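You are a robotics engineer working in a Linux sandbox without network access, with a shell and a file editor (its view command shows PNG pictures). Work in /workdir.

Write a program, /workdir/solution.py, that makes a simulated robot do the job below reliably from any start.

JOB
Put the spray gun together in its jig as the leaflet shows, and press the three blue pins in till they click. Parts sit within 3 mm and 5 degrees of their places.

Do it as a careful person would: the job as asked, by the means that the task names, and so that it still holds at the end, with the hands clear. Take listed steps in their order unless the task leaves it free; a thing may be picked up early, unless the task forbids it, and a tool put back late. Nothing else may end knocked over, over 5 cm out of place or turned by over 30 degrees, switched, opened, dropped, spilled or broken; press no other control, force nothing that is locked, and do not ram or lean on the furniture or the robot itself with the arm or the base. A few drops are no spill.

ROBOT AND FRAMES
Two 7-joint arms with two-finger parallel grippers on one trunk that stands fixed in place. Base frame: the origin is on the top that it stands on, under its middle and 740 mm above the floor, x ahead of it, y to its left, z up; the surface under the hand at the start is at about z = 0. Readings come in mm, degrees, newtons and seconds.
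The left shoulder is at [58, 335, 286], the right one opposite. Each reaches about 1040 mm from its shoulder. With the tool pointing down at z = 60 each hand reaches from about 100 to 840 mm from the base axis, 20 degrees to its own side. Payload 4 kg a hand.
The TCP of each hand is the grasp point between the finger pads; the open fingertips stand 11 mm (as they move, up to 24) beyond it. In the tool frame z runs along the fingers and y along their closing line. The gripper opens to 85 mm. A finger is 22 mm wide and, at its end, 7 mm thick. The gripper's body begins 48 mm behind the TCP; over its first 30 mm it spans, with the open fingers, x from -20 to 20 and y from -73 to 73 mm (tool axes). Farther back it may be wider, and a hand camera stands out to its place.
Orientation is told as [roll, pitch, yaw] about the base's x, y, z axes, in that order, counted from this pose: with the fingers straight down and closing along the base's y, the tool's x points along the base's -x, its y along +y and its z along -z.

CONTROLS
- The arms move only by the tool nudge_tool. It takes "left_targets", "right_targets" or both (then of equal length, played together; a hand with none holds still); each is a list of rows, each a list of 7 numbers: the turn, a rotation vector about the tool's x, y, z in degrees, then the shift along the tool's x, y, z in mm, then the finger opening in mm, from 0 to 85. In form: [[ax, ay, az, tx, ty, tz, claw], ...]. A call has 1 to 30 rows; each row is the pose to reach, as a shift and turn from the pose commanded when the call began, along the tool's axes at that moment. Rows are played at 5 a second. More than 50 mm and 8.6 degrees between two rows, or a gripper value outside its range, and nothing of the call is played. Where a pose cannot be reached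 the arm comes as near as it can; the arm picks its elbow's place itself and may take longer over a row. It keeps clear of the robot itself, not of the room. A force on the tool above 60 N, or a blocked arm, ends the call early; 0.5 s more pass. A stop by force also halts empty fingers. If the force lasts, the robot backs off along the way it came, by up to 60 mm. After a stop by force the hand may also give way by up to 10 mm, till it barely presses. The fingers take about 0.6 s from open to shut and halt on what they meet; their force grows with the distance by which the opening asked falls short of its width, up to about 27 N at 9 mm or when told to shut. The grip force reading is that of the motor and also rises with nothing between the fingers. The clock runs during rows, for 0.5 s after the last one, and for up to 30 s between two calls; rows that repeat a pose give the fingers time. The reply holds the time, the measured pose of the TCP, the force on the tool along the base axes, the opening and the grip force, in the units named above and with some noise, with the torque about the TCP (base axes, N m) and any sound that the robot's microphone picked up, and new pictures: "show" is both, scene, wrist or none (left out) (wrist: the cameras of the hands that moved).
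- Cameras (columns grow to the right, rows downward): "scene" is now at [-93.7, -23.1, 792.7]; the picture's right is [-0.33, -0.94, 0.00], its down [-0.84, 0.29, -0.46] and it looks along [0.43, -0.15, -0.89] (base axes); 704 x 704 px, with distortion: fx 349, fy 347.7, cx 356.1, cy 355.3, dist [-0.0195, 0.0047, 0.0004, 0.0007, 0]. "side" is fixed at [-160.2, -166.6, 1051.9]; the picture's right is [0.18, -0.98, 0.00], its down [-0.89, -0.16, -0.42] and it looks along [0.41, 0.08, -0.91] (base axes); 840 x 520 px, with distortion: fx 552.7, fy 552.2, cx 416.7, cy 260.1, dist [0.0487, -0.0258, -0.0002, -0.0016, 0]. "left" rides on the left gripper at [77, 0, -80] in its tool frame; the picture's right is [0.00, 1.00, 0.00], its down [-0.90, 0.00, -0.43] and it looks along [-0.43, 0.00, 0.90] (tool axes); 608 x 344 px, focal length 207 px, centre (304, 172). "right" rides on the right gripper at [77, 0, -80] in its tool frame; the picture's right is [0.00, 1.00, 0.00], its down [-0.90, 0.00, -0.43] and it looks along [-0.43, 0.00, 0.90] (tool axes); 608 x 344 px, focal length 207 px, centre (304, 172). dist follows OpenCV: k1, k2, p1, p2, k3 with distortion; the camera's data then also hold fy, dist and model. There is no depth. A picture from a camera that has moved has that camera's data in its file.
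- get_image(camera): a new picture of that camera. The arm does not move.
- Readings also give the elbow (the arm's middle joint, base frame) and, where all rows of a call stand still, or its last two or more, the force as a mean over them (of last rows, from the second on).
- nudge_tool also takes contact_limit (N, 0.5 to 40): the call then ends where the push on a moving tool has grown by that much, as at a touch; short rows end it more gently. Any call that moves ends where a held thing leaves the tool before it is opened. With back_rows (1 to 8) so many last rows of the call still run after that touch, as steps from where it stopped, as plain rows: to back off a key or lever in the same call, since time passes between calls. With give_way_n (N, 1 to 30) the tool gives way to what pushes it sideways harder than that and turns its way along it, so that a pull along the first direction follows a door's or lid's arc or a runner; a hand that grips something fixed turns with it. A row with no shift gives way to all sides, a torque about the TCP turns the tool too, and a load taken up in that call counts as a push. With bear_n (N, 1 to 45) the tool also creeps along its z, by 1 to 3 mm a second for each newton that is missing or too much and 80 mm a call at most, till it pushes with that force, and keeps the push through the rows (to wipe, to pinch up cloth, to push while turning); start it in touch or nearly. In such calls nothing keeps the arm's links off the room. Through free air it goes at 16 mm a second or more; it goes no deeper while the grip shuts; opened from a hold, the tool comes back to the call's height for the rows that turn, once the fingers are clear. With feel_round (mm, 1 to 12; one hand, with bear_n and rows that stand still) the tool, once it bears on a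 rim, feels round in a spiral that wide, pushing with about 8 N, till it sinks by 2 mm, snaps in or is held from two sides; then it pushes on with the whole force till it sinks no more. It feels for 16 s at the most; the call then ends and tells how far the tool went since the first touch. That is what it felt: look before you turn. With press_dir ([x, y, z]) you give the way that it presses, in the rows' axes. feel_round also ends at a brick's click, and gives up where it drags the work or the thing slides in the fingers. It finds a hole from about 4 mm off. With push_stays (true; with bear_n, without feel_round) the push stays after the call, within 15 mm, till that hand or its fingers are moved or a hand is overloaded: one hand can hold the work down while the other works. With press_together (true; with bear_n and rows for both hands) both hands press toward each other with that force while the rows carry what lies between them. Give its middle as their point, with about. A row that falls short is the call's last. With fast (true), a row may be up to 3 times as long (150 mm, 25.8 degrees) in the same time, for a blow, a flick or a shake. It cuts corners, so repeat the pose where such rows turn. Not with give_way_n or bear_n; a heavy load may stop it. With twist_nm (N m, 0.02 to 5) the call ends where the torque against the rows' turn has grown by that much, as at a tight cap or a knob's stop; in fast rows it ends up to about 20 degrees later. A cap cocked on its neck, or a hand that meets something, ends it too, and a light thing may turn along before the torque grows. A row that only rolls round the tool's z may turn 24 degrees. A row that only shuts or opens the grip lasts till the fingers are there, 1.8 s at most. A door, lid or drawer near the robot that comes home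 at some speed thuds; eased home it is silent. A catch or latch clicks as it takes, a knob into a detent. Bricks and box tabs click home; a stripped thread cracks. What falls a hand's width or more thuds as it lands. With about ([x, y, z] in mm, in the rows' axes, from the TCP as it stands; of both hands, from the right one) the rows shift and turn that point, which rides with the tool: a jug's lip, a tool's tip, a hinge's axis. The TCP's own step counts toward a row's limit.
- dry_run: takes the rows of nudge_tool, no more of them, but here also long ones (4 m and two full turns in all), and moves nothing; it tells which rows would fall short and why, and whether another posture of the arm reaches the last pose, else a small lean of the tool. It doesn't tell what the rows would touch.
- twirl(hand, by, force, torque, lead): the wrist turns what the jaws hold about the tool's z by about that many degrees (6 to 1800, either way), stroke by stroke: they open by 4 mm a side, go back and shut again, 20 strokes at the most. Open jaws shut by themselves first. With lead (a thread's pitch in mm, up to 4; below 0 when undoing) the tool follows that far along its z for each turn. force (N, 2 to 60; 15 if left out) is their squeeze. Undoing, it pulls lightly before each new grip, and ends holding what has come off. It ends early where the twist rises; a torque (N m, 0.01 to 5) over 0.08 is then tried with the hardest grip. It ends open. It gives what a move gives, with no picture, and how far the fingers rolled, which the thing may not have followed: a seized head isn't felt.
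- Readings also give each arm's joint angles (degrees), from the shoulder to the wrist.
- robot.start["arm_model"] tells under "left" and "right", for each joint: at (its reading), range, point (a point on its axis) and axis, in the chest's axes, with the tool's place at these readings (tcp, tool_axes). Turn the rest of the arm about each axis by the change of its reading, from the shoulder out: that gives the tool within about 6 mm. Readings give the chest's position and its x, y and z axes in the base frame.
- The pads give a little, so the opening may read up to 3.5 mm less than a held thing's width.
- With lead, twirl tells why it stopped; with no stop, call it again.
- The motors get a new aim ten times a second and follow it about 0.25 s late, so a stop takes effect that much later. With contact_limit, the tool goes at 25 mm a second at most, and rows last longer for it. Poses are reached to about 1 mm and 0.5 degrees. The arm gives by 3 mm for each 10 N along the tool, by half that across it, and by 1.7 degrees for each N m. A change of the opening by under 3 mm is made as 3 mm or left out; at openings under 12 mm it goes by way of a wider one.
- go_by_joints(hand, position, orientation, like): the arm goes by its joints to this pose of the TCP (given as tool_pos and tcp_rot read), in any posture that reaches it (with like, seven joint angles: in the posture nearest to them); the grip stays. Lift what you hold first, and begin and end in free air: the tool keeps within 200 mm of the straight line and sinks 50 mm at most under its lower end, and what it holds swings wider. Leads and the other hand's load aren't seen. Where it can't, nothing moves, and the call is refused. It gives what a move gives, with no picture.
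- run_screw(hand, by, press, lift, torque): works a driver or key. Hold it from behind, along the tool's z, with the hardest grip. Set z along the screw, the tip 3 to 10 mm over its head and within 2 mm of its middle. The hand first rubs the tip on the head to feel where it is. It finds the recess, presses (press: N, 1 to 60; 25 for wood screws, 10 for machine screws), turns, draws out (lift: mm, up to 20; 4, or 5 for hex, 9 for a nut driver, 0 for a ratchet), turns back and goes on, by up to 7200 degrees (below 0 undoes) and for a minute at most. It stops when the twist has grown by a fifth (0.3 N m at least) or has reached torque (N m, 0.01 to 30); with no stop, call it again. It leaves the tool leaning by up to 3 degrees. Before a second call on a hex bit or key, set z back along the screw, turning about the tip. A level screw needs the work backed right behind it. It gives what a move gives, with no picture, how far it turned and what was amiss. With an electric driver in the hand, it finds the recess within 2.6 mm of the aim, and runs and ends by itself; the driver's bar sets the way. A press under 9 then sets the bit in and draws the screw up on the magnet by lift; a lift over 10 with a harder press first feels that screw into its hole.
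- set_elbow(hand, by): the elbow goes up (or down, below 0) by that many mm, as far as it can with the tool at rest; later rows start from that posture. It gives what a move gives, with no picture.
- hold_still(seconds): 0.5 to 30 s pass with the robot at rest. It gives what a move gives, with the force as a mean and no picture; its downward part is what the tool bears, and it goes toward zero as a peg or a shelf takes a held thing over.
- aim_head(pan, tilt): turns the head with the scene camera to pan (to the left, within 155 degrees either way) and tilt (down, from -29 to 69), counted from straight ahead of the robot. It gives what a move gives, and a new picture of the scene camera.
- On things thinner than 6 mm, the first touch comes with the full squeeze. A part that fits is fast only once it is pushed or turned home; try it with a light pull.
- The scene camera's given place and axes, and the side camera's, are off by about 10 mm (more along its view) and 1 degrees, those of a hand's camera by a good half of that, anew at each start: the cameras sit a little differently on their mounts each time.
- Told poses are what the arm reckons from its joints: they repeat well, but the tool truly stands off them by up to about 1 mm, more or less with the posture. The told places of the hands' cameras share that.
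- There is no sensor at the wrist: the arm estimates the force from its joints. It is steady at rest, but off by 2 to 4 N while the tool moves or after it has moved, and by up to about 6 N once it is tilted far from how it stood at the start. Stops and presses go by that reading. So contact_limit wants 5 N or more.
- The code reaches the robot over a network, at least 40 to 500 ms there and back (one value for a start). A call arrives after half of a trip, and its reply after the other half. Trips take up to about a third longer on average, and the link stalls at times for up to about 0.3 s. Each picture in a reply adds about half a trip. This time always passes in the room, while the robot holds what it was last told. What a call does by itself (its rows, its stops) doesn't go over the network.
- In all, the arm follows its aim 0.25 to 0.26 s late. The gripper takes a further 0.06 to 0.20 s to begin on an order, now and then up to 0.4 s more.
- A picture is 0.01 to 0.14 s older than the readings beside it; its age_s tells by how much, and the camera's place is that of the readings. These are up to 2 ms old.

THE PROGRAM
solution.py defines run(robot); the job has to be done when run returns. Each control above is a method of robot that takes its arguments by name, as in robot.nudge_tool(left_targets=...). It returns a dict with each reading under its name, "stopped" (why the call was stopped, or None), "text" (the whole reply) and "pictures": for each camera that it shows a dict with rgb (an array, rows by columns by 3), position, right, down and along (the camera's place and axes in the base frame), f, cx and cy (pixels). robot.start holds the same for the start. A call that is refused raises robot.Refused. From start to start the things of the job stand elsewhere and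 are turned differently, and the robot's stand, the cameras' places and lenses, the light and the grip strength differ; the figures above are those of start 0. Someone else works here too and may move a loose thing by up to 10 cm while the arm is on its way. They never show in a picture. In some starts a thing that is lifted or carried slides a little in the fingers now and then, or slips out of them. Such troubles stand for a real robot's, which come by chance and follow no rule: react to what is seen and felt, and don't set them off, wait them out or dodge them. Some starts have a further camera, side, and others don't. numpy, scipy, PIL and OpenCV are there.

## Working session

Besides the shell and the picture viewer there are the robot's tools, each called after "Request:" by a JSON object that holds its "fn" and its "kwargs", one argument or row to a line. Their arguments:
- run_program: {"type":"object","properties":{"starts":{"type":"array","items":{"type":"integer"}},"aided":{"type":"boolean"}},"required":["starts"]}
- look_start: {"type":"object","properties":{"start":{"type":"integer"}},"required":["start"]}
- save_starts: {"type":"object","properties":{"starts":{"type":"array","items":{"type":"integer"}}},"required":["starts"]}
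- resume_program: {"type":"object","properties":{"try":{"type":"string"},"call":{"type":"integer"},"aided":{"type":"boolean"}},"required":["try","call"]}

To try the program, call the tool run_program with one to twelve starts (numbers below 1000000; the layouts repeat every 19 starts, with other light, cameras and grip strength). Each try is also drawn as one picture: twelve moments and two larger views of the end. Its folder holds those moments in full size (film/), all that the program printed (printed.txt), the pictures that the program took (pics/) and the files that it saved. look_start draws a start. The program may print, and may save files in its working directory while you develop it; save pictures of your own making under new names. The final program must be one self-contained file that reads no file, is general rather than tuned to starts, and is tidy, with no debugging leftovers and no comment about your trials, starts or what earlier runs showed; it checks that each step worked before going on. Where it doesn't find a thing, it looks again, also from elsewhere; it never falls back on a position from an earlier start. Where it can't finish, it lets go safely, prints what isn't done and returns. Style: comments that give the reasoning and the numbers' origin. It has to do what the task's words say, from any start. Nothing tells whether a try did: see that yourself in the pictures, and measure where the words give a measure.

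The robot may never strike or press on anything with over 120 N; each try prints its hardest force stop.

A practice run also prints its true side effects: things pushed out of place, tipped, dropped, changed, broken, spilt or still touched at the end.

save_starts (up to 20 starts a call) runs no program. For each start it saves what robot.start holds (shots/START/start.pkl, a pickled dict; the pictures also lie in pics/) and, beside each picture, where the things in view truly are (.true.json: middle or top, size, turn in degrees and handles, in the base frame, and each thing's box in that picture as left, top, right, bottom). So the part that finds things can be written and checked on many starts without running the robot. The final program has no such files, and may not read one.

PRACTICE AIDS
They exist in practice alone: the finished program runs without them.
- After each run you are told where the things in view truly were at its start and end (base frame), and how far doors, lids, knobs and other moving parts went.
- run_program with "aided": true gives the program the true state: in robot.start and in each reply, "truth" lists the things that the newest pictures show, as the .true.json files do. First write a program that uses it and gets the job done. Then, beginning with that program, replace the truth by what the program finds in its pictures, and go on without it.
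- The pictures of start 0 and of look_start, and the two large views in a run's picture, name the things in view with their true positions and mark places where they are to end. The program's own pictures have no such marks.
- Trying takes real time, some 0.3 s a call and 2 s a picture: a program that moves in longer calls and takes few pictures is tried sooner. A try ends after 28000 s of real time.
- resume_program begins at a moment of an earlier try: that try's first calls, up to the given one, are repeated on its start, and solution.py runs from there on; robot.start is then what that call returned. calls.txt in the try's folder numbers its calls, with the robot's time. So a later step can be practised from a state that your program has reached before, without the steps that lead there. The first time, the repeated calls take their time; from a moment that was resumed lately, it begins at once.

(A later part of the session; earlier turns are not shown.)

```bash
cd /workdir && wc -l src/*.py && cat src/a_head.py src/b_vision.py src/c_parts.py
```

```text
   73 src/a_head.py
  255 src/b_vision.py
  107 src/c_parts.py
  130 src/d_body.py
  117 src/e_room.py
  239 src/f_arm.py
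  166 src/g_grips.py
  225 src/h_station.py
  192 src/i_find.py
  472 src/j_job.py
 1976 total
import collections
import contextlib
import dataclasses
import functools
import itertools

import cv2
import numpy as np
from scipy import ndimage
from scipy.spatial.distance import cdist
from scipy.spatial.transform import Rotation

# ----------------------------------------------------------------------------
# Frames.  A pose is a 4 x 4 matrix; lengths are mm and angles degrees.
# ----------------------------------------------------------------------------

UP = np.array([0.0, 0.0, 1.0])
DOWN = np.diag([-1.0, 1.0, -1.0, 1.0])  # the tool at roll, pitch, yaw = 0


def frame(shift=(0, 0, 0), turn=(0, 0, 0)):
    """The pose with this shift and this rotation vector."""
    pose = np.eye(4)
    pose[:3, :3] = cv2.Rodrigues(np.radians(np.array(turn, float)))[0]
    pose[:3, 3] = shift
    return pose


def flat(x, y, yaw=0.0, z=0.0):
    """A level pose."""
    return frame((x, y, z), (0, 0, yaw))


def inverse(pose):
    back = np.eye(4)
    back[:3, :3] = pose[:3, :3].T
    back[:3, 3] = -pose[:3, :3].T @ pose[:3, 3]
    return back


def carry(pose, points):
    """Points of the pose's frame, in the outer frame."""
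    return np.asarray(points, float) @ pose[:3, :3].T + pose[:3, 3]


def shifted(pose, by):
    """The pose moved along the outer frame's axes."""
    return frame(by) @ pose


def about(point, shift, turn):
    """The motion that turns about the point and then shifts."""
    return frame(np.add(point, shift), turn) @ frame(np.negative(point))


def turn_of(pose):
    return Rotation.from_matrix(pose[:3, :3]).as_rotvec(degrees=True)


def yaw_of(pose):
    return float(np.degrees(np.arctan2(pose[1, 0], pose[0, 0])))


def apart(a, b):
    """The distance and the angle between two poses."""
    step = inverse(a) @ b
    return float(np.linalg.norm(step[:3, 3])), float(np.linalg.norm(turn_of(step)))


def unit(v):
    return v / np.maximum(np.linalg.norm(v, axis=-1, keepdims=True), 1e-9)


# ----------------------------------------------------------------------------
# Pictures, and the fit of a known shape to the edges in them.
# ----------------------------------------------------------------------------

BENCH_RGB = np.array([100.0, 120.0, 100.0])


class Camera:
    """A pinhole with OpenCV's distortion; size is the picture's (columns, rows)."""

    def __init__(self, pose, f, centre, size, dist=None):
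        self.pose, self.f, self.centre, self.size, self.dist = pose, f, centre, size, dist

    @property
    def eye(self):
        return self.pose[:3, 3]

    def depth(self, points):
        return (points - self.eye) @ self.pose[:3, 2]

    def project(self, points):
        local = (points - self.eye) @ self.pose[:3, :3]
        p = local[..., :2] / np.maximum(local[..., 2:], 1.0)
        if self.dist is not None:
            k1, k2, p1, p2, k3 = self.dist
            p = np.clip(p, -1.6, 1.6)  # outside the picture the polynomial folds back
            x, y = p[..., 0], p[..., 1]
            r2 = x * x + y * y
            k = 1 + r2 * (k1 + r2 * (k2 + r2 * k3))
            p = np.stack([x * k + 2 * p1 * x * y + p2 * (r2 + 2 * x * x),
                          y * k + 2 * p2 * x * y + p1 * (r2 + 2 * y * y)], -1)
        return np.clip(p * self.f + self.centre, -2e4, 2e4)

    def on_plane(self, pixels, z):
        """Where these pixels' rays meet the level z; far away for rays that miss it."""
        p = (np.asarray(pixels, float) - self.centre) / self.f
        if self.dist is not None:
            p = cv2.undistortPoints(p.reshape(-1, 1, 2), np.eye(3),
                                    np.array(self.dist)).reshape(p.shape)
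        rays = p @ self.pose[:3, :2].T + self.pose[:3, 2]
        return self.eye + rays * (z - self.eye[2]) / np.minimum(rays[..., 2:], -1e-3)

    def inside(self, pixels, margin=3):
        return ((pixels > margin) & (pixels < self.size - 1 - margin)).all(-1)

    def mask(self, shape, pose, margin=0):
        """The pixels that the shape covers, and those within margin pixels of them."""
        covered = np.zeros(self.size[::-1], np.uint8)
        for piece in shape.pieces:
            corners = carry(pose, piece)
            if self.depth(corners).max() > 0:
                corners = np.int32(np.round(self.project(corners) * 16))
                cv2.fillConvexPoly(covered, cv2.convexHull(corners), 1, shift=4)
        for rings in shape.faces:
            rings = [np.int32(np.round(self.project(carry(pose, r)) * 16)) for r in rings]
            cv2.fillPoly(covered, rings, 1, shift=4)
        return cv2.dilate(covered, np.ones((2 * margin + 1,) * 2)) if margin else covered


def told_pose(picture):
    axes = np.array([picture["right"], picture["down"], picture["along"]], float).T
    return frame(picture["position"], Rotation.from_matrix(axes).as_rotvec(degrees=True))


class View(Camera):
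    """A picture, with the pose of its camera; gains takes out the colour cast."""

    def __init__(self, picture, pose, gains=1.0):
        self.rgb = np.float32(picture["rgb"][..., :3] * gains)
        # The told centre counts from the picture's corner, OpenCV's from a pixel's middle.
        super().__init__(pose, np.array([picture["f"], picture.get("fy") or picture["f"]]),
                         np.array([picture["cx"], picture["cy"]]) - 0.5,
                         np.array(self.rgb.shape[1::-1]), picture.get("dist"))
        self.hidden = np.zeros(self.rgb.shape[:2], np.uint8)  # where the robot is in the way

    def colours(self):
        """The classes of pixels.  Logs of ratios don't change in a shadow; 0 is the bench."""
        rgb = cv2.GaussianBlur(self.rgb, (0, 0), 0.6)
        log = np.log(rgb + 6) - np.log(BENCH_RGB + 6)
        red, blue, light = log[..., 0] - log[..., 1], log[..., 2] - log[..., 1], rgb.mean(2)
        green = red + 0.3 * blue < 0.07  # daylight trades a little red for blue
        brass = (red < 0.5) & (blue < -0.35)
        # A spring's turns are thin, bright and grey, and 7 px apart at the most.
        turns = (morph(log[..., 2], cv2.MORPH_TOPHAT, 7) > 0.22) & (abs(red - blue) < 0.4) & (light > 60)
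        return {name: np.float32(pixels) for name, pixels in {
            "bench": green & (abs(blue - red) < 0.28) & (red > -0.15) & (light > 20),
            "red": (red > 0.55) & (blue > -0.2),
            "blue": blue - red > 0.35,
            "yellow": brass,
            "metal": np.maximum(brass, 0.7 * ~green),  # brass, with steel as a weaker sign
            "wood": (red > 0.24) & (red < 0.5) & (blue > -0.38) & (blue < -0.05),
            "dark": ~green & (light < 95) & (abs(red - blue) < 0.22),
            "white": ~green & (light > 110) & (abs(red - blue) < 0.25),
            "coil": morph(morph(turns, cv2.MORPH_CLOSE, 9), cv2.MORPH_OPEN, 5),
        }.items()}

    def seen(self, points):
        """The pixels of these points, and which of them are in open view."""
        pixels = self.project(points)
        free = sample(self.hidden, pixels, cv2.INTER_NEAREST) == 0
        return pixels, free & self.inside(pixels) & (self.depth(points) > 0)


def colour_gains(picture):
    """The factors that turn this camera's green of the bench into BENCH_RGB."""
    view = View(picture, told_pose(picture))
    ahead = box(np.arange(100, 600, 8), np.arange(-300, 300, 8), (0,))
    pixels, seen = view.seen(ahead)
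    rgb = sample(cv2.blur(view.rgb, (5, 5)), pixels[seen]) + 3
    green = np.log(rgb[:, 1]) - np.log(rgb[:, ::2]).mean(1)
    return BENCH_RGB / (np.median(rgb[green >= min(0.12, np.quantile(green, 0.8))], 0) - 3)


def morph(image, operation, size):
    return cv2.morphologyEx(np.float32(image), operation,
                            cv2.getStructuringElement(cv2.MORPH_ELLIPSE, (size, size)))


def sample(image, pixels, how=cv2.INTER_LINEAR):
    """The image at an array of pixel places."""
    if not pixels.size:
        return np.zeros(pixels.shape[:-1] + image.shape[2:], image.dtype)
    grid = np.float32(pixels).reshape(len(pixels), -1, 2)
    values = cv2.remap(image, grid, None, how, borderMode=cv2.BORDER_REPLICATE)
    return values.reshape(pixels.shape[:-1] + image.shape[2:])


def outline(view, shape, pose, spacing=2.5):
    """Points of the shape on its silhouette, with the outward normals in the picture."""
    points, normals = [], []
    for piece in shape.pieces:
        pixels = view.project(carry(pose, piece))
        hull = cv2.convexHull(np.float32(pixels), returnPoints=False).ravel()
        after = np.roll(hull, -1)
        sides = pixels[after] - pixels[hull]
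        lengths = np.linalg.norm(sides, axis=1)
        ends = np.cumsum(lengths)
        along = np.arange(spacing / 2, min(ends[-1], 3000), spacing)
        k = np.searchsorted(ends, along)
        share = (1 - (ends[k] - along) / lengths[k])[:, None]
        points.append(piece[hull[k]] * (1 - share) + piece[after[k]] * share)
        normals.append(unit(sides[k])[:, ::-1] * [1, -1])
    points, normals = np.vstack(points), np.vstack(normals)
    pixels = view.project(carry(pose, points))
    # What counts is an edge with the shape on one side only, for 3 px each way.
    own = view.mask(shape, pose)
    keep = view.inside(pixels)
    for step, wanted in ((1.6, 0), (3.0, 0), (-1.2, 1)):
        keep &= sample(own, pixels + step * normals, cv2.INTER_NEAREST) == wanted
    return points[keep], normals[keep]


def find_edges(image, tint, pixels, normals, reach):
    """The strongest step along each normal, to a tenth of a pixel, and its height.

    The step is a fall of rgb @ tint going outward, or with no tint any change of colour.
    """
    steps = np.arange(-reach - 1.5, reach + 1.6, 0.5)
    line = pixels[:, None] + steps[:, None] * normals[:, None]
    beside = (normals[:, ::-1] * [1, -1])[:, None]
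    rgb = sum(sample(image, line + k * beside, cv2.INTER_CUBIC) for k in (-1, 0, 1)) / 3
    fall = (rgb[:, :-4] + rgb[:, 1:-3] - rgb[:, 3:-1] - rgb[:, 4:]) / 2
    fall = np.linalg.norm(fall, axis=2) if tint is None else fall @ tint
    best = np.argmax(fall[:, 1:-1], axis=1) + 1
    a, b, c = (fall[np.arange(len(best)), best + k] for k in (-1, 0, 1))
    vertex = np.clip(0.5 * (a - c) / np.minimum(a - 2 * b + c, -1e-6), -1, 1)
    offset = steps[2:-2][best] + 0.5 * vertex
    return pixels + offset[:, None] * normals, np.where((b >= a) & (b >= c), b, 0)


def fit(targets, sigma, reaches=(6, 4, 2.5, 2, 2)):
    """Least-squares fit of shapes to the edges of their pictures.

    A target is (view, shape, place, hidden): place(x) is the shape's pose for the
    unknowns x, which start at zero and stray by about sigma; hidden masks pixels
    that must not be used.  Returns x and, for each target, the number of silhouette
    points in sight and the share of them that lie within a pixel of an edge.
    """
    sigma = np.array(sigma, float)
    x = np.zeros(len(sigma))
    for reach in reaches:
        matches = []
        for view, shape, place, hidden in targets:
            pose = place(x)
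            points, normals = outline(view, shape, pose)
            pixels = view.project(carry(pose, points))
            free = sample(hidden, pixels, cv2.INTER_NEAREST) == 0
            points, normals, pixels = points[free], normals[free], pixels[free]
            edges, height = find_edges(view.rgb, shape.tint, pixels, normals, reach)
            good = height > shape.least_step
            matches.append((points[good], normals[good], edges[good], len(points)))

        def misses(x):
            return [((view.project(carry(place(x), points)) - edges) * normals).sum(1)
                    for (view, _, place, _), (points, normals, edges, _) in zip(targets, matches)]

        now = np.concatenate(misses(x))
        slope = np.stack([(np.concatenate(misses(x + 0.01 * e)) - now) / 0.01
                          for e in np.eye(len(x))], 1)
        step = np.zeros(len(x))
        for scale in reach * np.array([1, 0.5, 0.3, 0.2, 0.2]):
            # Neighbouring points share their errors, so each counts as 0.6 px unsure.
            weight = 1 / (1 + ((now + slope @ step) / scale) ** 2) ** 2 / 0.6 ** 2
            normal = slope.T @ (slope * weight[:, None]) + np.diag(sigma ** -2)
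            step = -np.linalg.solve(normal, slope.T @ (weight * now) + x / sigma ** 2)
        x = x + step
    counts = [match[3] for match in matches]
    shares = [float((np.abs(m) < 1).sum() / max(n, 1)) for m, n in zip(misses(x), counts)]
    return x, counts, shares


def search(view, shape, rest, backdrop="bench", wanted=lambda spot: True):
    """Where the shape may lie as in the pose rest, by its colour: (score, pose), best first.

    Round each blob of the colour, the picture is redrawn as if the camera looked straight
    down, so that the shape's image only shifts as it moves, and matched in every heading.
    The score is the share of the image that has the colour, times the share of a narrow
    ring round it that is backdrop (None: any other colour).  What is out of sight counts
    as 0.35.
    """
    corners = carry(rest, shape.corners)
    middle = (corners.min(0) + corners.max(0)) / 2
    extent = np.linalg.norm((corners - middle)[:, :2], axis=1).max()
    colour = view.colours[shape.colour] * (1 - view.hidden)
    backdrop = view.colours[backdrop] if backdrop else 1 - view.colours[shape.colour]
    _, _, stats, centres = cv2.connectedComponentsWithStats(np.uint8(colour))
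    finds = []
    for area, spot in zip(stats[1:, 4], view.on_plane(centres[1:], middle[2])):
        height, far = view.eye[2] - spot[2], np.linalg.norm(spot - view.eye)
        area *= (view.depth(spot) / view.f[0]) ** 2 * view.depth(spot) / height
        if not 0.07 < area / shape.area < 6 or far > min(3 * height, 1400) or not wanted(spot):
            continue
        cell = (extent + 10 * far / height) / 30
        plan = Camera(frame(view.eye, (180, 0, 0)), height / cell,
                      65 - (spot - view.eye)[:2] * [1, -1] / cell, np.array([131, 131]))
        pixels, seen = view.seen(plan.on_plane(np.dstack(np.mgrid[:131, :131][::-1]), spot[2]))
        own, behind = (np.float32(np.where(seen, sample(image, pixels), 0.35))
                       for image in (colour, backdrop))
        if (behind[35:96, 35:96] > 0.5).mean() < 0.08:
            continue

        def match(yaw):
            pose = flat(*spot[:2], yaw) @ frame(-middle * [1, 1, 0]) @ rest
            image = np.float32(plan.mask(shape, pose)[30:101, 30:101])
            inner, outer = (cv2.dilate(image, np.ones((k, k))) for k in (3, 7))
            ring = outer - inner
            score = (cv2.matchTemplate(own, image / image.sum(), cv2.TM_CCORR)
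                     * cv2.matchTemplate(behind, ring / ring.sum(), cv2.TM_CCORR))
            _, top, _, (column, row) = cv2.minMaxLoc(score)
            return top, yaw, shifted(pose, ((column - 30) * cell, (30 - row) * cell, 0))

        rough = max(map(match, range(0, 360, 9)))[1]
        finds.append(max(map(match, rough + np.arange(-4.5, 5, 1.5)))[::2])
    return sorted(finds, key=lambda find: -find[0])


# ----------------------------------------------------------------------------
# The kit.  Sizes are measured from hand-camera pictures of the parts.  Each part's
# frame is parallel to the gun's when it is in place: the muzzle points along -x,
# the grip hangs along -y, z = 0 is the bench and the origin the jig's middle.
# ----------------------------------------------------------------------------


class Shape:
    """A union of convex pieces, each given by its corners, and of flat faces.

    colour names its class of pixels; rgb @ tint falls by least_step or more at its edge.
    """

    def __init__(self, pieces, colour=None, tint=None, least_step=8, faces=()):
        self.pieces, self.faces = pieces, faces
        self.colour, self.least_step = colour, least_step
        self.tint = None if tint is None else np.float32(tint)
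        self.corners = np.vstack(pieces)
        self.middle = (self.corners.min(0) + self.corners.max(0)) / 2
        self.size = np.ptp(self.corners, axis=0).max()

    def top(self, pose):
        return carry(pose, self.corners)[:, 2].max()

    def area(self):
        """Seen from above, in square mm."""
        above = Camera(frame((0, 0, 1e4), (180, 0, 0)), 1e4, 250, np.array([500, 500]))
        return float(above.mask(self, np.eye(4)).sum())


def lift(xy, z):
    return np.c_[xy, np.full(len(xy), z)]


def circle(x, y, radius):
    angles = np.arange(20) * np.pi / 10
    return np.c_[x + radius * np.cos(angles), y + radius * np.sin(angles)]


def bar(a, b, radius, z0, z1):
    """An upright bar with round ends at a and b."""
    rim = np.vstack([circle(*a, radius), circle(*b, radius)])
    return np.vstack([lift(rim, z0), lift(rim, z1)])


def box(xs, ys, zs):
    return np.array([(x, y, z) for x in xs for y in ys for z in zs], float)


def rod(x, y, heading, profile):
    """A level turned piece from (x, y, 0) on; profile holds (distance, radius)."""
    rings = [np.c_[np.full(20, along), circle(0, 0, radius)] for along, radius in profile]
    return carry(flat(x, y, heading), np.vstack(rings))


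def slab(polygons, profile, *look):
    """A plate with windows; profile holds (inset of the edge, z)."""
    def inset(corners, by):
        normals = unit(np.roll(corners, -1, 0) - corners)[:, ::-1] * [-1, 1]
        mitre = normals + np.roll(normals, 1, 0)
        return corners + by * mitre / (mitre * normals).sum(1)[:, None]

    faces = [[lift(inset(p, by), z) for p in polygons] for by, z in profile]
    walls = [np.array([face[j][i] for face in faces for i in (k - 1, k)])
             for j, p in enumerate(polygons) for k in range(len(p))]
    return Shape(walls, *look, faces=faces)


OUTLINE = np.array([(-92.9, 89.0), (-92.5, 47.5), (-62.6, 45.1), (-51.9, 32.2), (-34.2, -67.1),
                    (-15.6, -91.5), (51.9, -91.5), (95.1, -82.3), (71.4, 30.4), (75.0, 75.1),
                    (59.0, 91.2)])
WINDOW = np.array([(-39.2, 28.3), (26.8, 28.3), (46.5, -67.6), (-22.2, -67.6)])
POCKET = np.array([(-33.2, 48.7), (-8.3, 48.7), (-8.3, 61.5), (-33.2, 61.5)])  # 14.5 high
CATCH_POST, TRIGGER_POST = (35.2, -79.0), (1.2, 42.4)
PIN_HOLES = [(-72.9, 58.1), (63.2, 63.3), (79.1, -67.0)]
FLOOR, RIM, TOP = 10.0, 20.0, 34.0  # the shell's floor and rim; the tops of posts and cover

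PLATE = Shape([box((-106.7, 106.7), (-102.7, 102.7), (0, 6))], "white", (1, 0, 0), 20)
SHELL = slab([OUTLINE, WINDOW], [(1, 6), (0, 7), (0, RIM)], "dark", (-1, -1, -1), 60)
GUN = slab([OUTLINE, WINDOW], [(1, 6), (0, 7), (0, 33), (1, TOP)], "dark", (-1, -1, -1), 60)
# The shell as the fingers meet it: its floor, its walls and bosses, and its posts.
RELIEF = [slab([OUTLINE, WINDOW], [(0, FLOOR)]),
          Shape(SHELL.pieces + [bar(hole, hole, 5, 0, RIM) for hole in PIN_HOLES]),
          Shape([bar(post, post, 2.5, 0, TOP) for post in (CATCH_POST, TRIGGER_POST)])]
COVER = slab([OUTLINE, WINDOW], [(0, 0), (0, 13), (1, 14)], "dark", (0.8, -2, 0.8), 10)
LABEL = Shape([box((-50.4, 20.4), (64.0, 80.6), (14,))], "white", (1, 1, 1), 60)
CATCH = Shape([bar((0, 0), (0, 0), 7.1, 0, 19), bar((0, 0), (-4.6, 26), 4.5, 0.5, 18.5),
               bar((0, 0), (-17, 0), 4, 0.5, 18.5)], "yellow", (1, 0, -1), 20)
BLADE = [(0, 14), (0, 0), (-4, -37.5), (-2.2, -81.4), (2.7, -119.2)]
TRIGGER = Shape([bar((0, 0), (0, 0), 8.5, 0, 19)]
                + [bar(a, b, 6, 0, 19) for a, b in zip(BLADE, BLADE[1:])], "red", (1, -1, 0), 20)
# The valve's origin is the middle of its brass block, a pin's the top of its head.
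TUBES = [(-137.9, 8.5, 180.0), (25.8, -164.35, -80.2)]
NOZZLES = [rod(*end, profile) for end in TUBES for profile in
           ([(0, 8.4), (1, 9.35), (7.4, 9.35), (8.4, 8.4)], [(8.4, 7.1), (18.4, 7.1), (19.4, 6.1)])]
PIPES = Shape([rod(*end, [(-length, 6), (0, 6)]) for end, length in zip(TUBES, (125, 152))])
VALVE = Shape([box((-13.5, 13.5), (-14.7, 14.7), (-9.4, 9.4))] + NOZZLES + PIPES.pieces, "metal")
# Steel and the sides of the block mirror what is round them; these edges are the clean ones.
BRASS = Shape([box((-13.5, 13.5), (-14.7, 14.7), (9.4,))] + NOZZLES, "yellow", (1, 0, -1), 20)
PIN = Shape([rod(0, 0, 0, [(0, 4.35), (1.4, 5.75), (9, 5.75)]),
             rod(0, 0, 0, [(5, 2.4), (25, 2.4), (26.8, 1.2)])], "blue", (-1, 0, 1), 15)
STUB = Shape([PIN.pieces[0], rod(0, 0, 0, [(5, 2.4), (18, 2.4)])], "blue")  # what shows over a hole
BLOCK = Shape([box((-54.75, 54.75), (-37.75, 37.75), (0, 20))], "wood", (1, -0.75, 0), 12)
SPRING = Shape([rod(0, 0, 0, [(-11.5, 4.8), (11.5, 4.8)])], "coil")  # as it shows; it is 25 x 11
```

```bash
cd /workdir && cat src/d_body.py src/e_room.py
```

```text
# ----------------------------------------------------------------------------
# The robot's body: the gripper's shape, and the arm's kinematics.
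# ----------------------------------------------------------------------------

LENS = frame((77, 0, -80), (0, -25.5, 0)) @ flat(0, 0, 90)  # the hand camera, as it is told
# Balls (x, y, z, radius) round the stand's foot, its bracket and its pole, which leans back.
STAND = np.array([(0, 0, 20, 45), (35, 0, 75, 34)]
                 + [(-0.25 * z, 0, 70 + z, 26) for z in range(0, 560, 25)], float)
# The robot keeps its links about 25 mm off the pole, and finds no way round behind it.
KEEP_OFF = np.vstack([STAND + np.outer(6 + STAND[:, 2] / 25, (0, 0, 0, 1)),
                      [(-200, 0, z, 100) for z in range(60, 480, 95)]])


def tip_beyond(opening):
    """How far the fingertips stand beyond the TCP: from 11 mm open to 24 mm shut."""
    return 24 - 13 * (max(opening, 0) / 85) ** 2.3


def fingers(opening):
    """The pads (22 x 7 x 37.5 mm) and the links behind them, in the tool frame."""
    half, tip = max(opening, 0) / 2, tip_beyond(opening)
    pieces = []
    for side in (1, -1):
        pieces.append(box((-11, 11), side * (half + np.array([0, 7])), (tip - 37.5, tip)))
        pieces.append(box((-10, 10), side * (half + np.array([3, 12])), (tip - 37.5, tip - 9)))
        pieces.append(np.vstack([
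            box((-14, 14), side * (half + np.array([0, 15])), (tip - 37.5,)),
            box((-20, 20), side * np.array([0, min(half + 52, 73)]), (-78,)),
            box((-20, 20), side * np.array([half / 2, min(half + 45, 73)]), (-48,))]))
    return Shape(pieces)


@functools.lru_cache
def hand_points(opening):
    """Points on the skin of the fingers, the gripper's body and the camera, in the tool frame."""
    def cage(xs, ys, zs, step):
        axes = [np.linspace(a, b, int(abs(b - a) / step) + 2) for a, b in (xs, ys, zs)]
        return box(*axes)

    half, tip = opening / 2, tip_beyond(opening)
    points = [cage((45, 95), (-50, 50), (-110, -70), 22), cage((-32, 32), (-32, 32), (-85, -85), 22)]
    for side in (1, -1):
        points.append(cage((-11, 11), side * (half + np.array([0, 7])), (tip, tip), 4))
        points.append(cage((-11, 11), side * (half + np.array([0, 7])), (tip - 30, tip - 10), 12))
        points.append(cage((-14, 14), [side * (half + 15)] * 2, [tip - 37.5] * 2, 15))
        points.append(cage((-20, 20), (0, side * min(half + 48, 73)), (-78, -48), 31))
    return np.unique(np.vstack(points), axis=0)


# The open hand, with the way that its fingertips take as they close.
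SWEEP = np.vstack([hand_points(85)] + [hand_points(k)[hand_points(k)[:, 2] > 15][::2] for k in (60, 35)])


def balls_shape(balls):
    """Rows of (x, y, z, radius) as a Shape."""
    rays = box(*[(-1, 0, 1)] * 3)
    return Shape([ball[:3] + ball[3] * unit(rays) for ball in balls])


class Chain:
    """An arm as a ball joint, an elbow and a ball joint; good to about 10 mm.

    Its seven joints turn about z, y, z, y, z, y, z; the signs are those of arm_model's axes.
    """

    SIGNS = {"left": [-1, 1, 1, 1, 1, 1, 1], "right": [1, 1, -1, 1, -1, 1, -1]}
    SWIVELS = np.radians(np.arange(-80, 81, 10))  # of the elbow, from its highest place

    def __init__(self, start, side):
        model = start["arm_model"][side]
        points = np.array(model["point"] + [model["tcp"]]) + start["chest position"]
        self.shoulder = np.array([*points[0, :2], points[1, 2]])
        self.links = np.linalg.norm(np.diff(points[1::2], axis=0), axis=1)
        self.low, self.high = np.array(model["range"]).T
        self.signs = np.array(self.SIGNS[side])
        self.column = np.array([(*self.shoulder[:2], z, 52) for z in range(20, 300, 45)])

    def forward(self, joints):
        """For rows of joint angles: the tool's poses, and balls round the moving links."""
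        angles = np.atleast_2d(joints) * self.signs
        upper = Rotation.from_euler("ZYZ", angles[:, :3], degrees=True)
        lower = upper * Rotation.from_euler("Y", angles[:, 3:4], degrees=True)
        hand = lower * Rotation.from_euler("ZYZ", angles[:, 4:] + [0, 0, 180], degrees=True)
        at, balls = np.tile(self.shoulder, (len(angles), 1)), []
        # Balls stand so far along each link; the last 110 mm are the gripper's.
        for link, length, spots, radius in zip(
                (upper, lower, hand), self.links,
                (np.arange(0, 1, 0.125), np.arange(0, 1, 0.15), np.arange(0, 0.65, 0.16)),
                (52, 48, 42)):
            step = link.apply(UP) * length
            balls += [np.c_[at + share * step, np.full(len(at), radius)] for share in spots]
            at = at + step
        poses = np.tile(np.eye(4), (len(at), 1, 1))
        poses[:, :3, :3], poses[:, :3, 3] = hand.as_matrix(), at
        return poses, np.stack(balls, 1)

    def postures(self, pose):
        """The joint angles that give this pose, for each swivel; none if it is too far."""
        upper, lower, hand = self.links
        span = pose[:3, 3] - hand * pose[:3, 2] - self.shoulder
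        length = np.linalg.norm(span)
        bend = (length ** 2 - upper ** 2 - lower ** 2) / (2 * upper * lower)
        if abs(bend) >= 1:
            return np.zeros((0, 7))
        along = span / length
        above = unit(UP - along * along[2])
        foot = (upper ** 2 - lower ** 2 + length ** 2) / (2 * length)
        elbows = foot * along + np.sqrt(upper ** 2 - foot ** 2) * (
            np.outer(np.cos(self.SWIVELS), above)
            + np.outer(np.sin(self.SWIVELS), np.cross(along, above)))
        hinge = unit(np.cross(elbows, span))
        first, second = (np.stack([np.cross(hinge, z), hinge, z], 2)
                         for z in (unit(elbows), unit(span - elbows)))

        def euler(m):
            return [np.arctan2(m[:, 1, 2], m[:, 0, 2]), np.arccos(np.clip(m[:, 2, 2], -1, 1)),
                    np.arctan2(m[:, 2, 1], -m[:, 2, 0])]

        wrist = second.transpose(0, 2, 1) @ (pose[:3, :3] * [-1, -1, 1])
        angles = [*euler(first), np.full(len(elbows), np.arccos(bend)), *euler(wrist)]
        return np.degrees(angles).T * self.signs

    def body(self, joints):
        """Balls round the whole arm, with its gripper and camera."""
        (pose,), (balls,) = self.forward(joints)
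        hand = np.array([(0, 35, -60, 45), (0, -35, -60, 45), (0, 35, -10, 35), (0, -35, -10, 35),
                         (65, 25, -95, 40), (65, -25, -95, 40)], float)
        return np.vstack([self.column, balls, np.c_[carry(pose, hand[:, :3]), hand[:, 3]]])


# ----------------------------------------------------------------------------
# What is in the way: a map of the bench, and heights over it.
# ----------------------------------------------------------------------------

LOOSE = 22.0  # no loose part is higher; one may have been put anywhere
CASTING = 60.0  # the height of the pump's manifold, which belongs to another job
CELL = 2.0
CORNER = np.array([-220.0, -860.0])  # the map spans both arms' reach
GRID = box(np.arange(CORNER[0], 1100, CELL), np.arange(CORNER[1], 860, CELL), (0,))
GRID = GRID.reshape(660, 860, 3)
# A camera so far up that its pixels are the map's cells.
PLAN = Camera(frame((0, 0, 1e5), 180 * unit([1, 1, 0])), 1e5 / CELL, -CORNER[::-1] / CELL,
              np.array(GRID.shape[1::-1]))


def cells(points, size=CELL):
    """The map's rows and columns under these points."""
    index = np.round((np.asarray(points)[..., :2] - CORNER) / size).astype(int)
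    last = np.array(GRID.shape[:2]) * CELL // size - 1
    return tuple(np.moveaxis(np.clip(index, 0, last.astype(int)), -1, 0))


def distance_to(chosen):
    return CELL * cv2.distanceTransform(np.uint8(~chosen), cv2.DIST_L2, 5)


class Bench:
    """Which cells have been seen, which were green when last seen, and which ever were.

    A picture also shows as taken the cells that lie behind a thing.  So only cells that
    were never green can hold something tall; on the others a loose part may lie.
    """

    def __init__(self):
        self.seen, self.bare, self.low = np.zeros((3, *GRID.shape[:2]), bool)

    def take_in(self, view, radius=np.inf, without=None):
        """Enter a picture, within radius of its camera; without masks a thing to leave out."""
        green = view.colours["bench"]
        if without is not None:
            green = np.maximum(green, without)
        near = np.linalg.norm(GRID[..., :2] - view.eye[:2], axis=2) < radius
        window = np.ix_(near.any(1), near.any(0))
        pixels, seen = view.seen(GRID[window])
        bare = cv2.medianBlur(np.uint8(sample(green, pixels) > 0.5), 3) > 0
        # The robot's mask is rough: what isn't green just beside it may be the robot too.
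        seen &= near[window] & (bare | (sample(cv2.dilate(view.hidden, np.ones((41, 41))), pixels) == 0))
        self.bare[window] = np.where(seen, bare, self.bare[window])
        self.low[window] |= seen & bare
        self.seen[window] |= seen

    def heights(self, jig, slabs):
        """The greatest likely height of each cell; slabs holds (shape, pose) of known things.

        A thing is taken to be as high as a loose part at its edge, and to rise from there
        by 2.1 in 1, as a leaflet on its stand does, to a little above the leaflet's 265 mm.
        What is over 100 mm wide rises from its front edge alone: a leaflet's sides are
        sheer.  What is narrower, but wider than a loose part's 34 mm, is a casting with
        sheer sides and lugs.  Cells never seen take after the nearest seen one.  A wall
        may stand where the bench ends, or else just behind the leaflets' stands.
        """
        known = np.any([PLAN.mask(shape, pose, 12) for shape, pose in slabs], 0)
        low = known | (morph(self.low, cv2.MORPH_OPEN, 7) > 0)  # a print has green specks
        inward = distance_to(low)
        tall = distance_to(morph(self.seen & ~self.low & ~low, cv2.MORPH_OPEN, 5) > 0) < inward
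        wide = cv2.morphologyEx(np.uint8(tall), cv2.MORPH_OPEN, np.ones((51, 51)))
        run, depth = wide.copy(), np.zeros_like(inward)
        for step in range(4, 128, 4):
            shift = np.c_[np.eye(2), step / CELL * jig[1::-1, 1]]
            run &= cv2.warpAffine(wide, shift, wide.shape[::-1], flags=cv2.INTER_NEAREST)
            depth += 4 * run
        taken = self.seen & ~self.bare
        heights = np.where(tall, np.minimum(LOOSE + 2.1 * np.maximum(inward, depth), 280), LOOSE * taken)
        heights = np.where(self.bare, tall * cv2.dilate(heights * ~self.bare, np.ones((9, 9))), heights)
        bulky = (morph(taken & ~known, cv2.MORPH_OPEN, 17) > 0) & (distance_to(wide > 0) > 60)
        heights = np.maximum(heights, CASTING * (distance_to(taken & (distance_to(bulky) < 40)) < 6))
        for shape, pose in slabs:
            heights[PLAN.mask(shape, pose) > 0] = shape.top(pose)
        across, behind = np.moveaxis((GRID[..., :2] - jig[:2, 3]) @ jig[:2, :2], -1, 0)
        heights[behind > min(np.quantile(behind[low & (abs(across) < 700)], 0.995), 360)] = 2000
        return np.float32(heights)


class Room:
    """Heights over the bench, and balls round the parts of the robot that stand still."""

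    def __init__(self, heights, balls):
        self.balls = balls
        self.close = cv2.dilate(heights, np.ones((3, 3)))
        self.wide = cv2.dilate(heights, np.ones((13, 13)))
        self.wide[self.wide > 0] += 8
        # The lowest place for the middle of a link 55 mm in radius, on a 10 mm grid.
        square = 55.0 ** 2 - ((10 * np.mgrid[-5:6, -5:6]) ** 2).sum(0)
        self.under_links = ndimage.grey_dilation(
            self.close[::5, ::5], footprint=square > 0, structure=np.sqrt(np.abs(square)))

    def off_robot(self, points):
        gaps = cdist(points[..., :3].reshape(-1, 3), self.balls[:, :3]) - self.balls[:, 3]
        return gaps.min(1).reshape(points.shape[:-1])

    def rub(self, points):
        """About the number of points inside things, plus a little for those near them.

        A loose part may be brushed aside; points that meet anything higher count fivefold.
        """
        where, z, off = cells(points), points[..., 2], self.off_robot(points)
        inside, near = ((np.clip(np.maximum(heights[where] - z, margin - off), 0, 6)
                         * np.where(z > 30, 5, 1)).sum(-1) / 6
                        for heights, margin in ((self.close, 4), (self.wide, 16)))
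        return inside + 0.01 * near

    def headroom(self, balls):
        """The least clearance in each row of balls."""
        return np.minimum(balls[..., 2] - self.under_links[cells(balls, 10)],
                          self.off_robot(balls) - balls[..., 3] - 8).min(-1)
```

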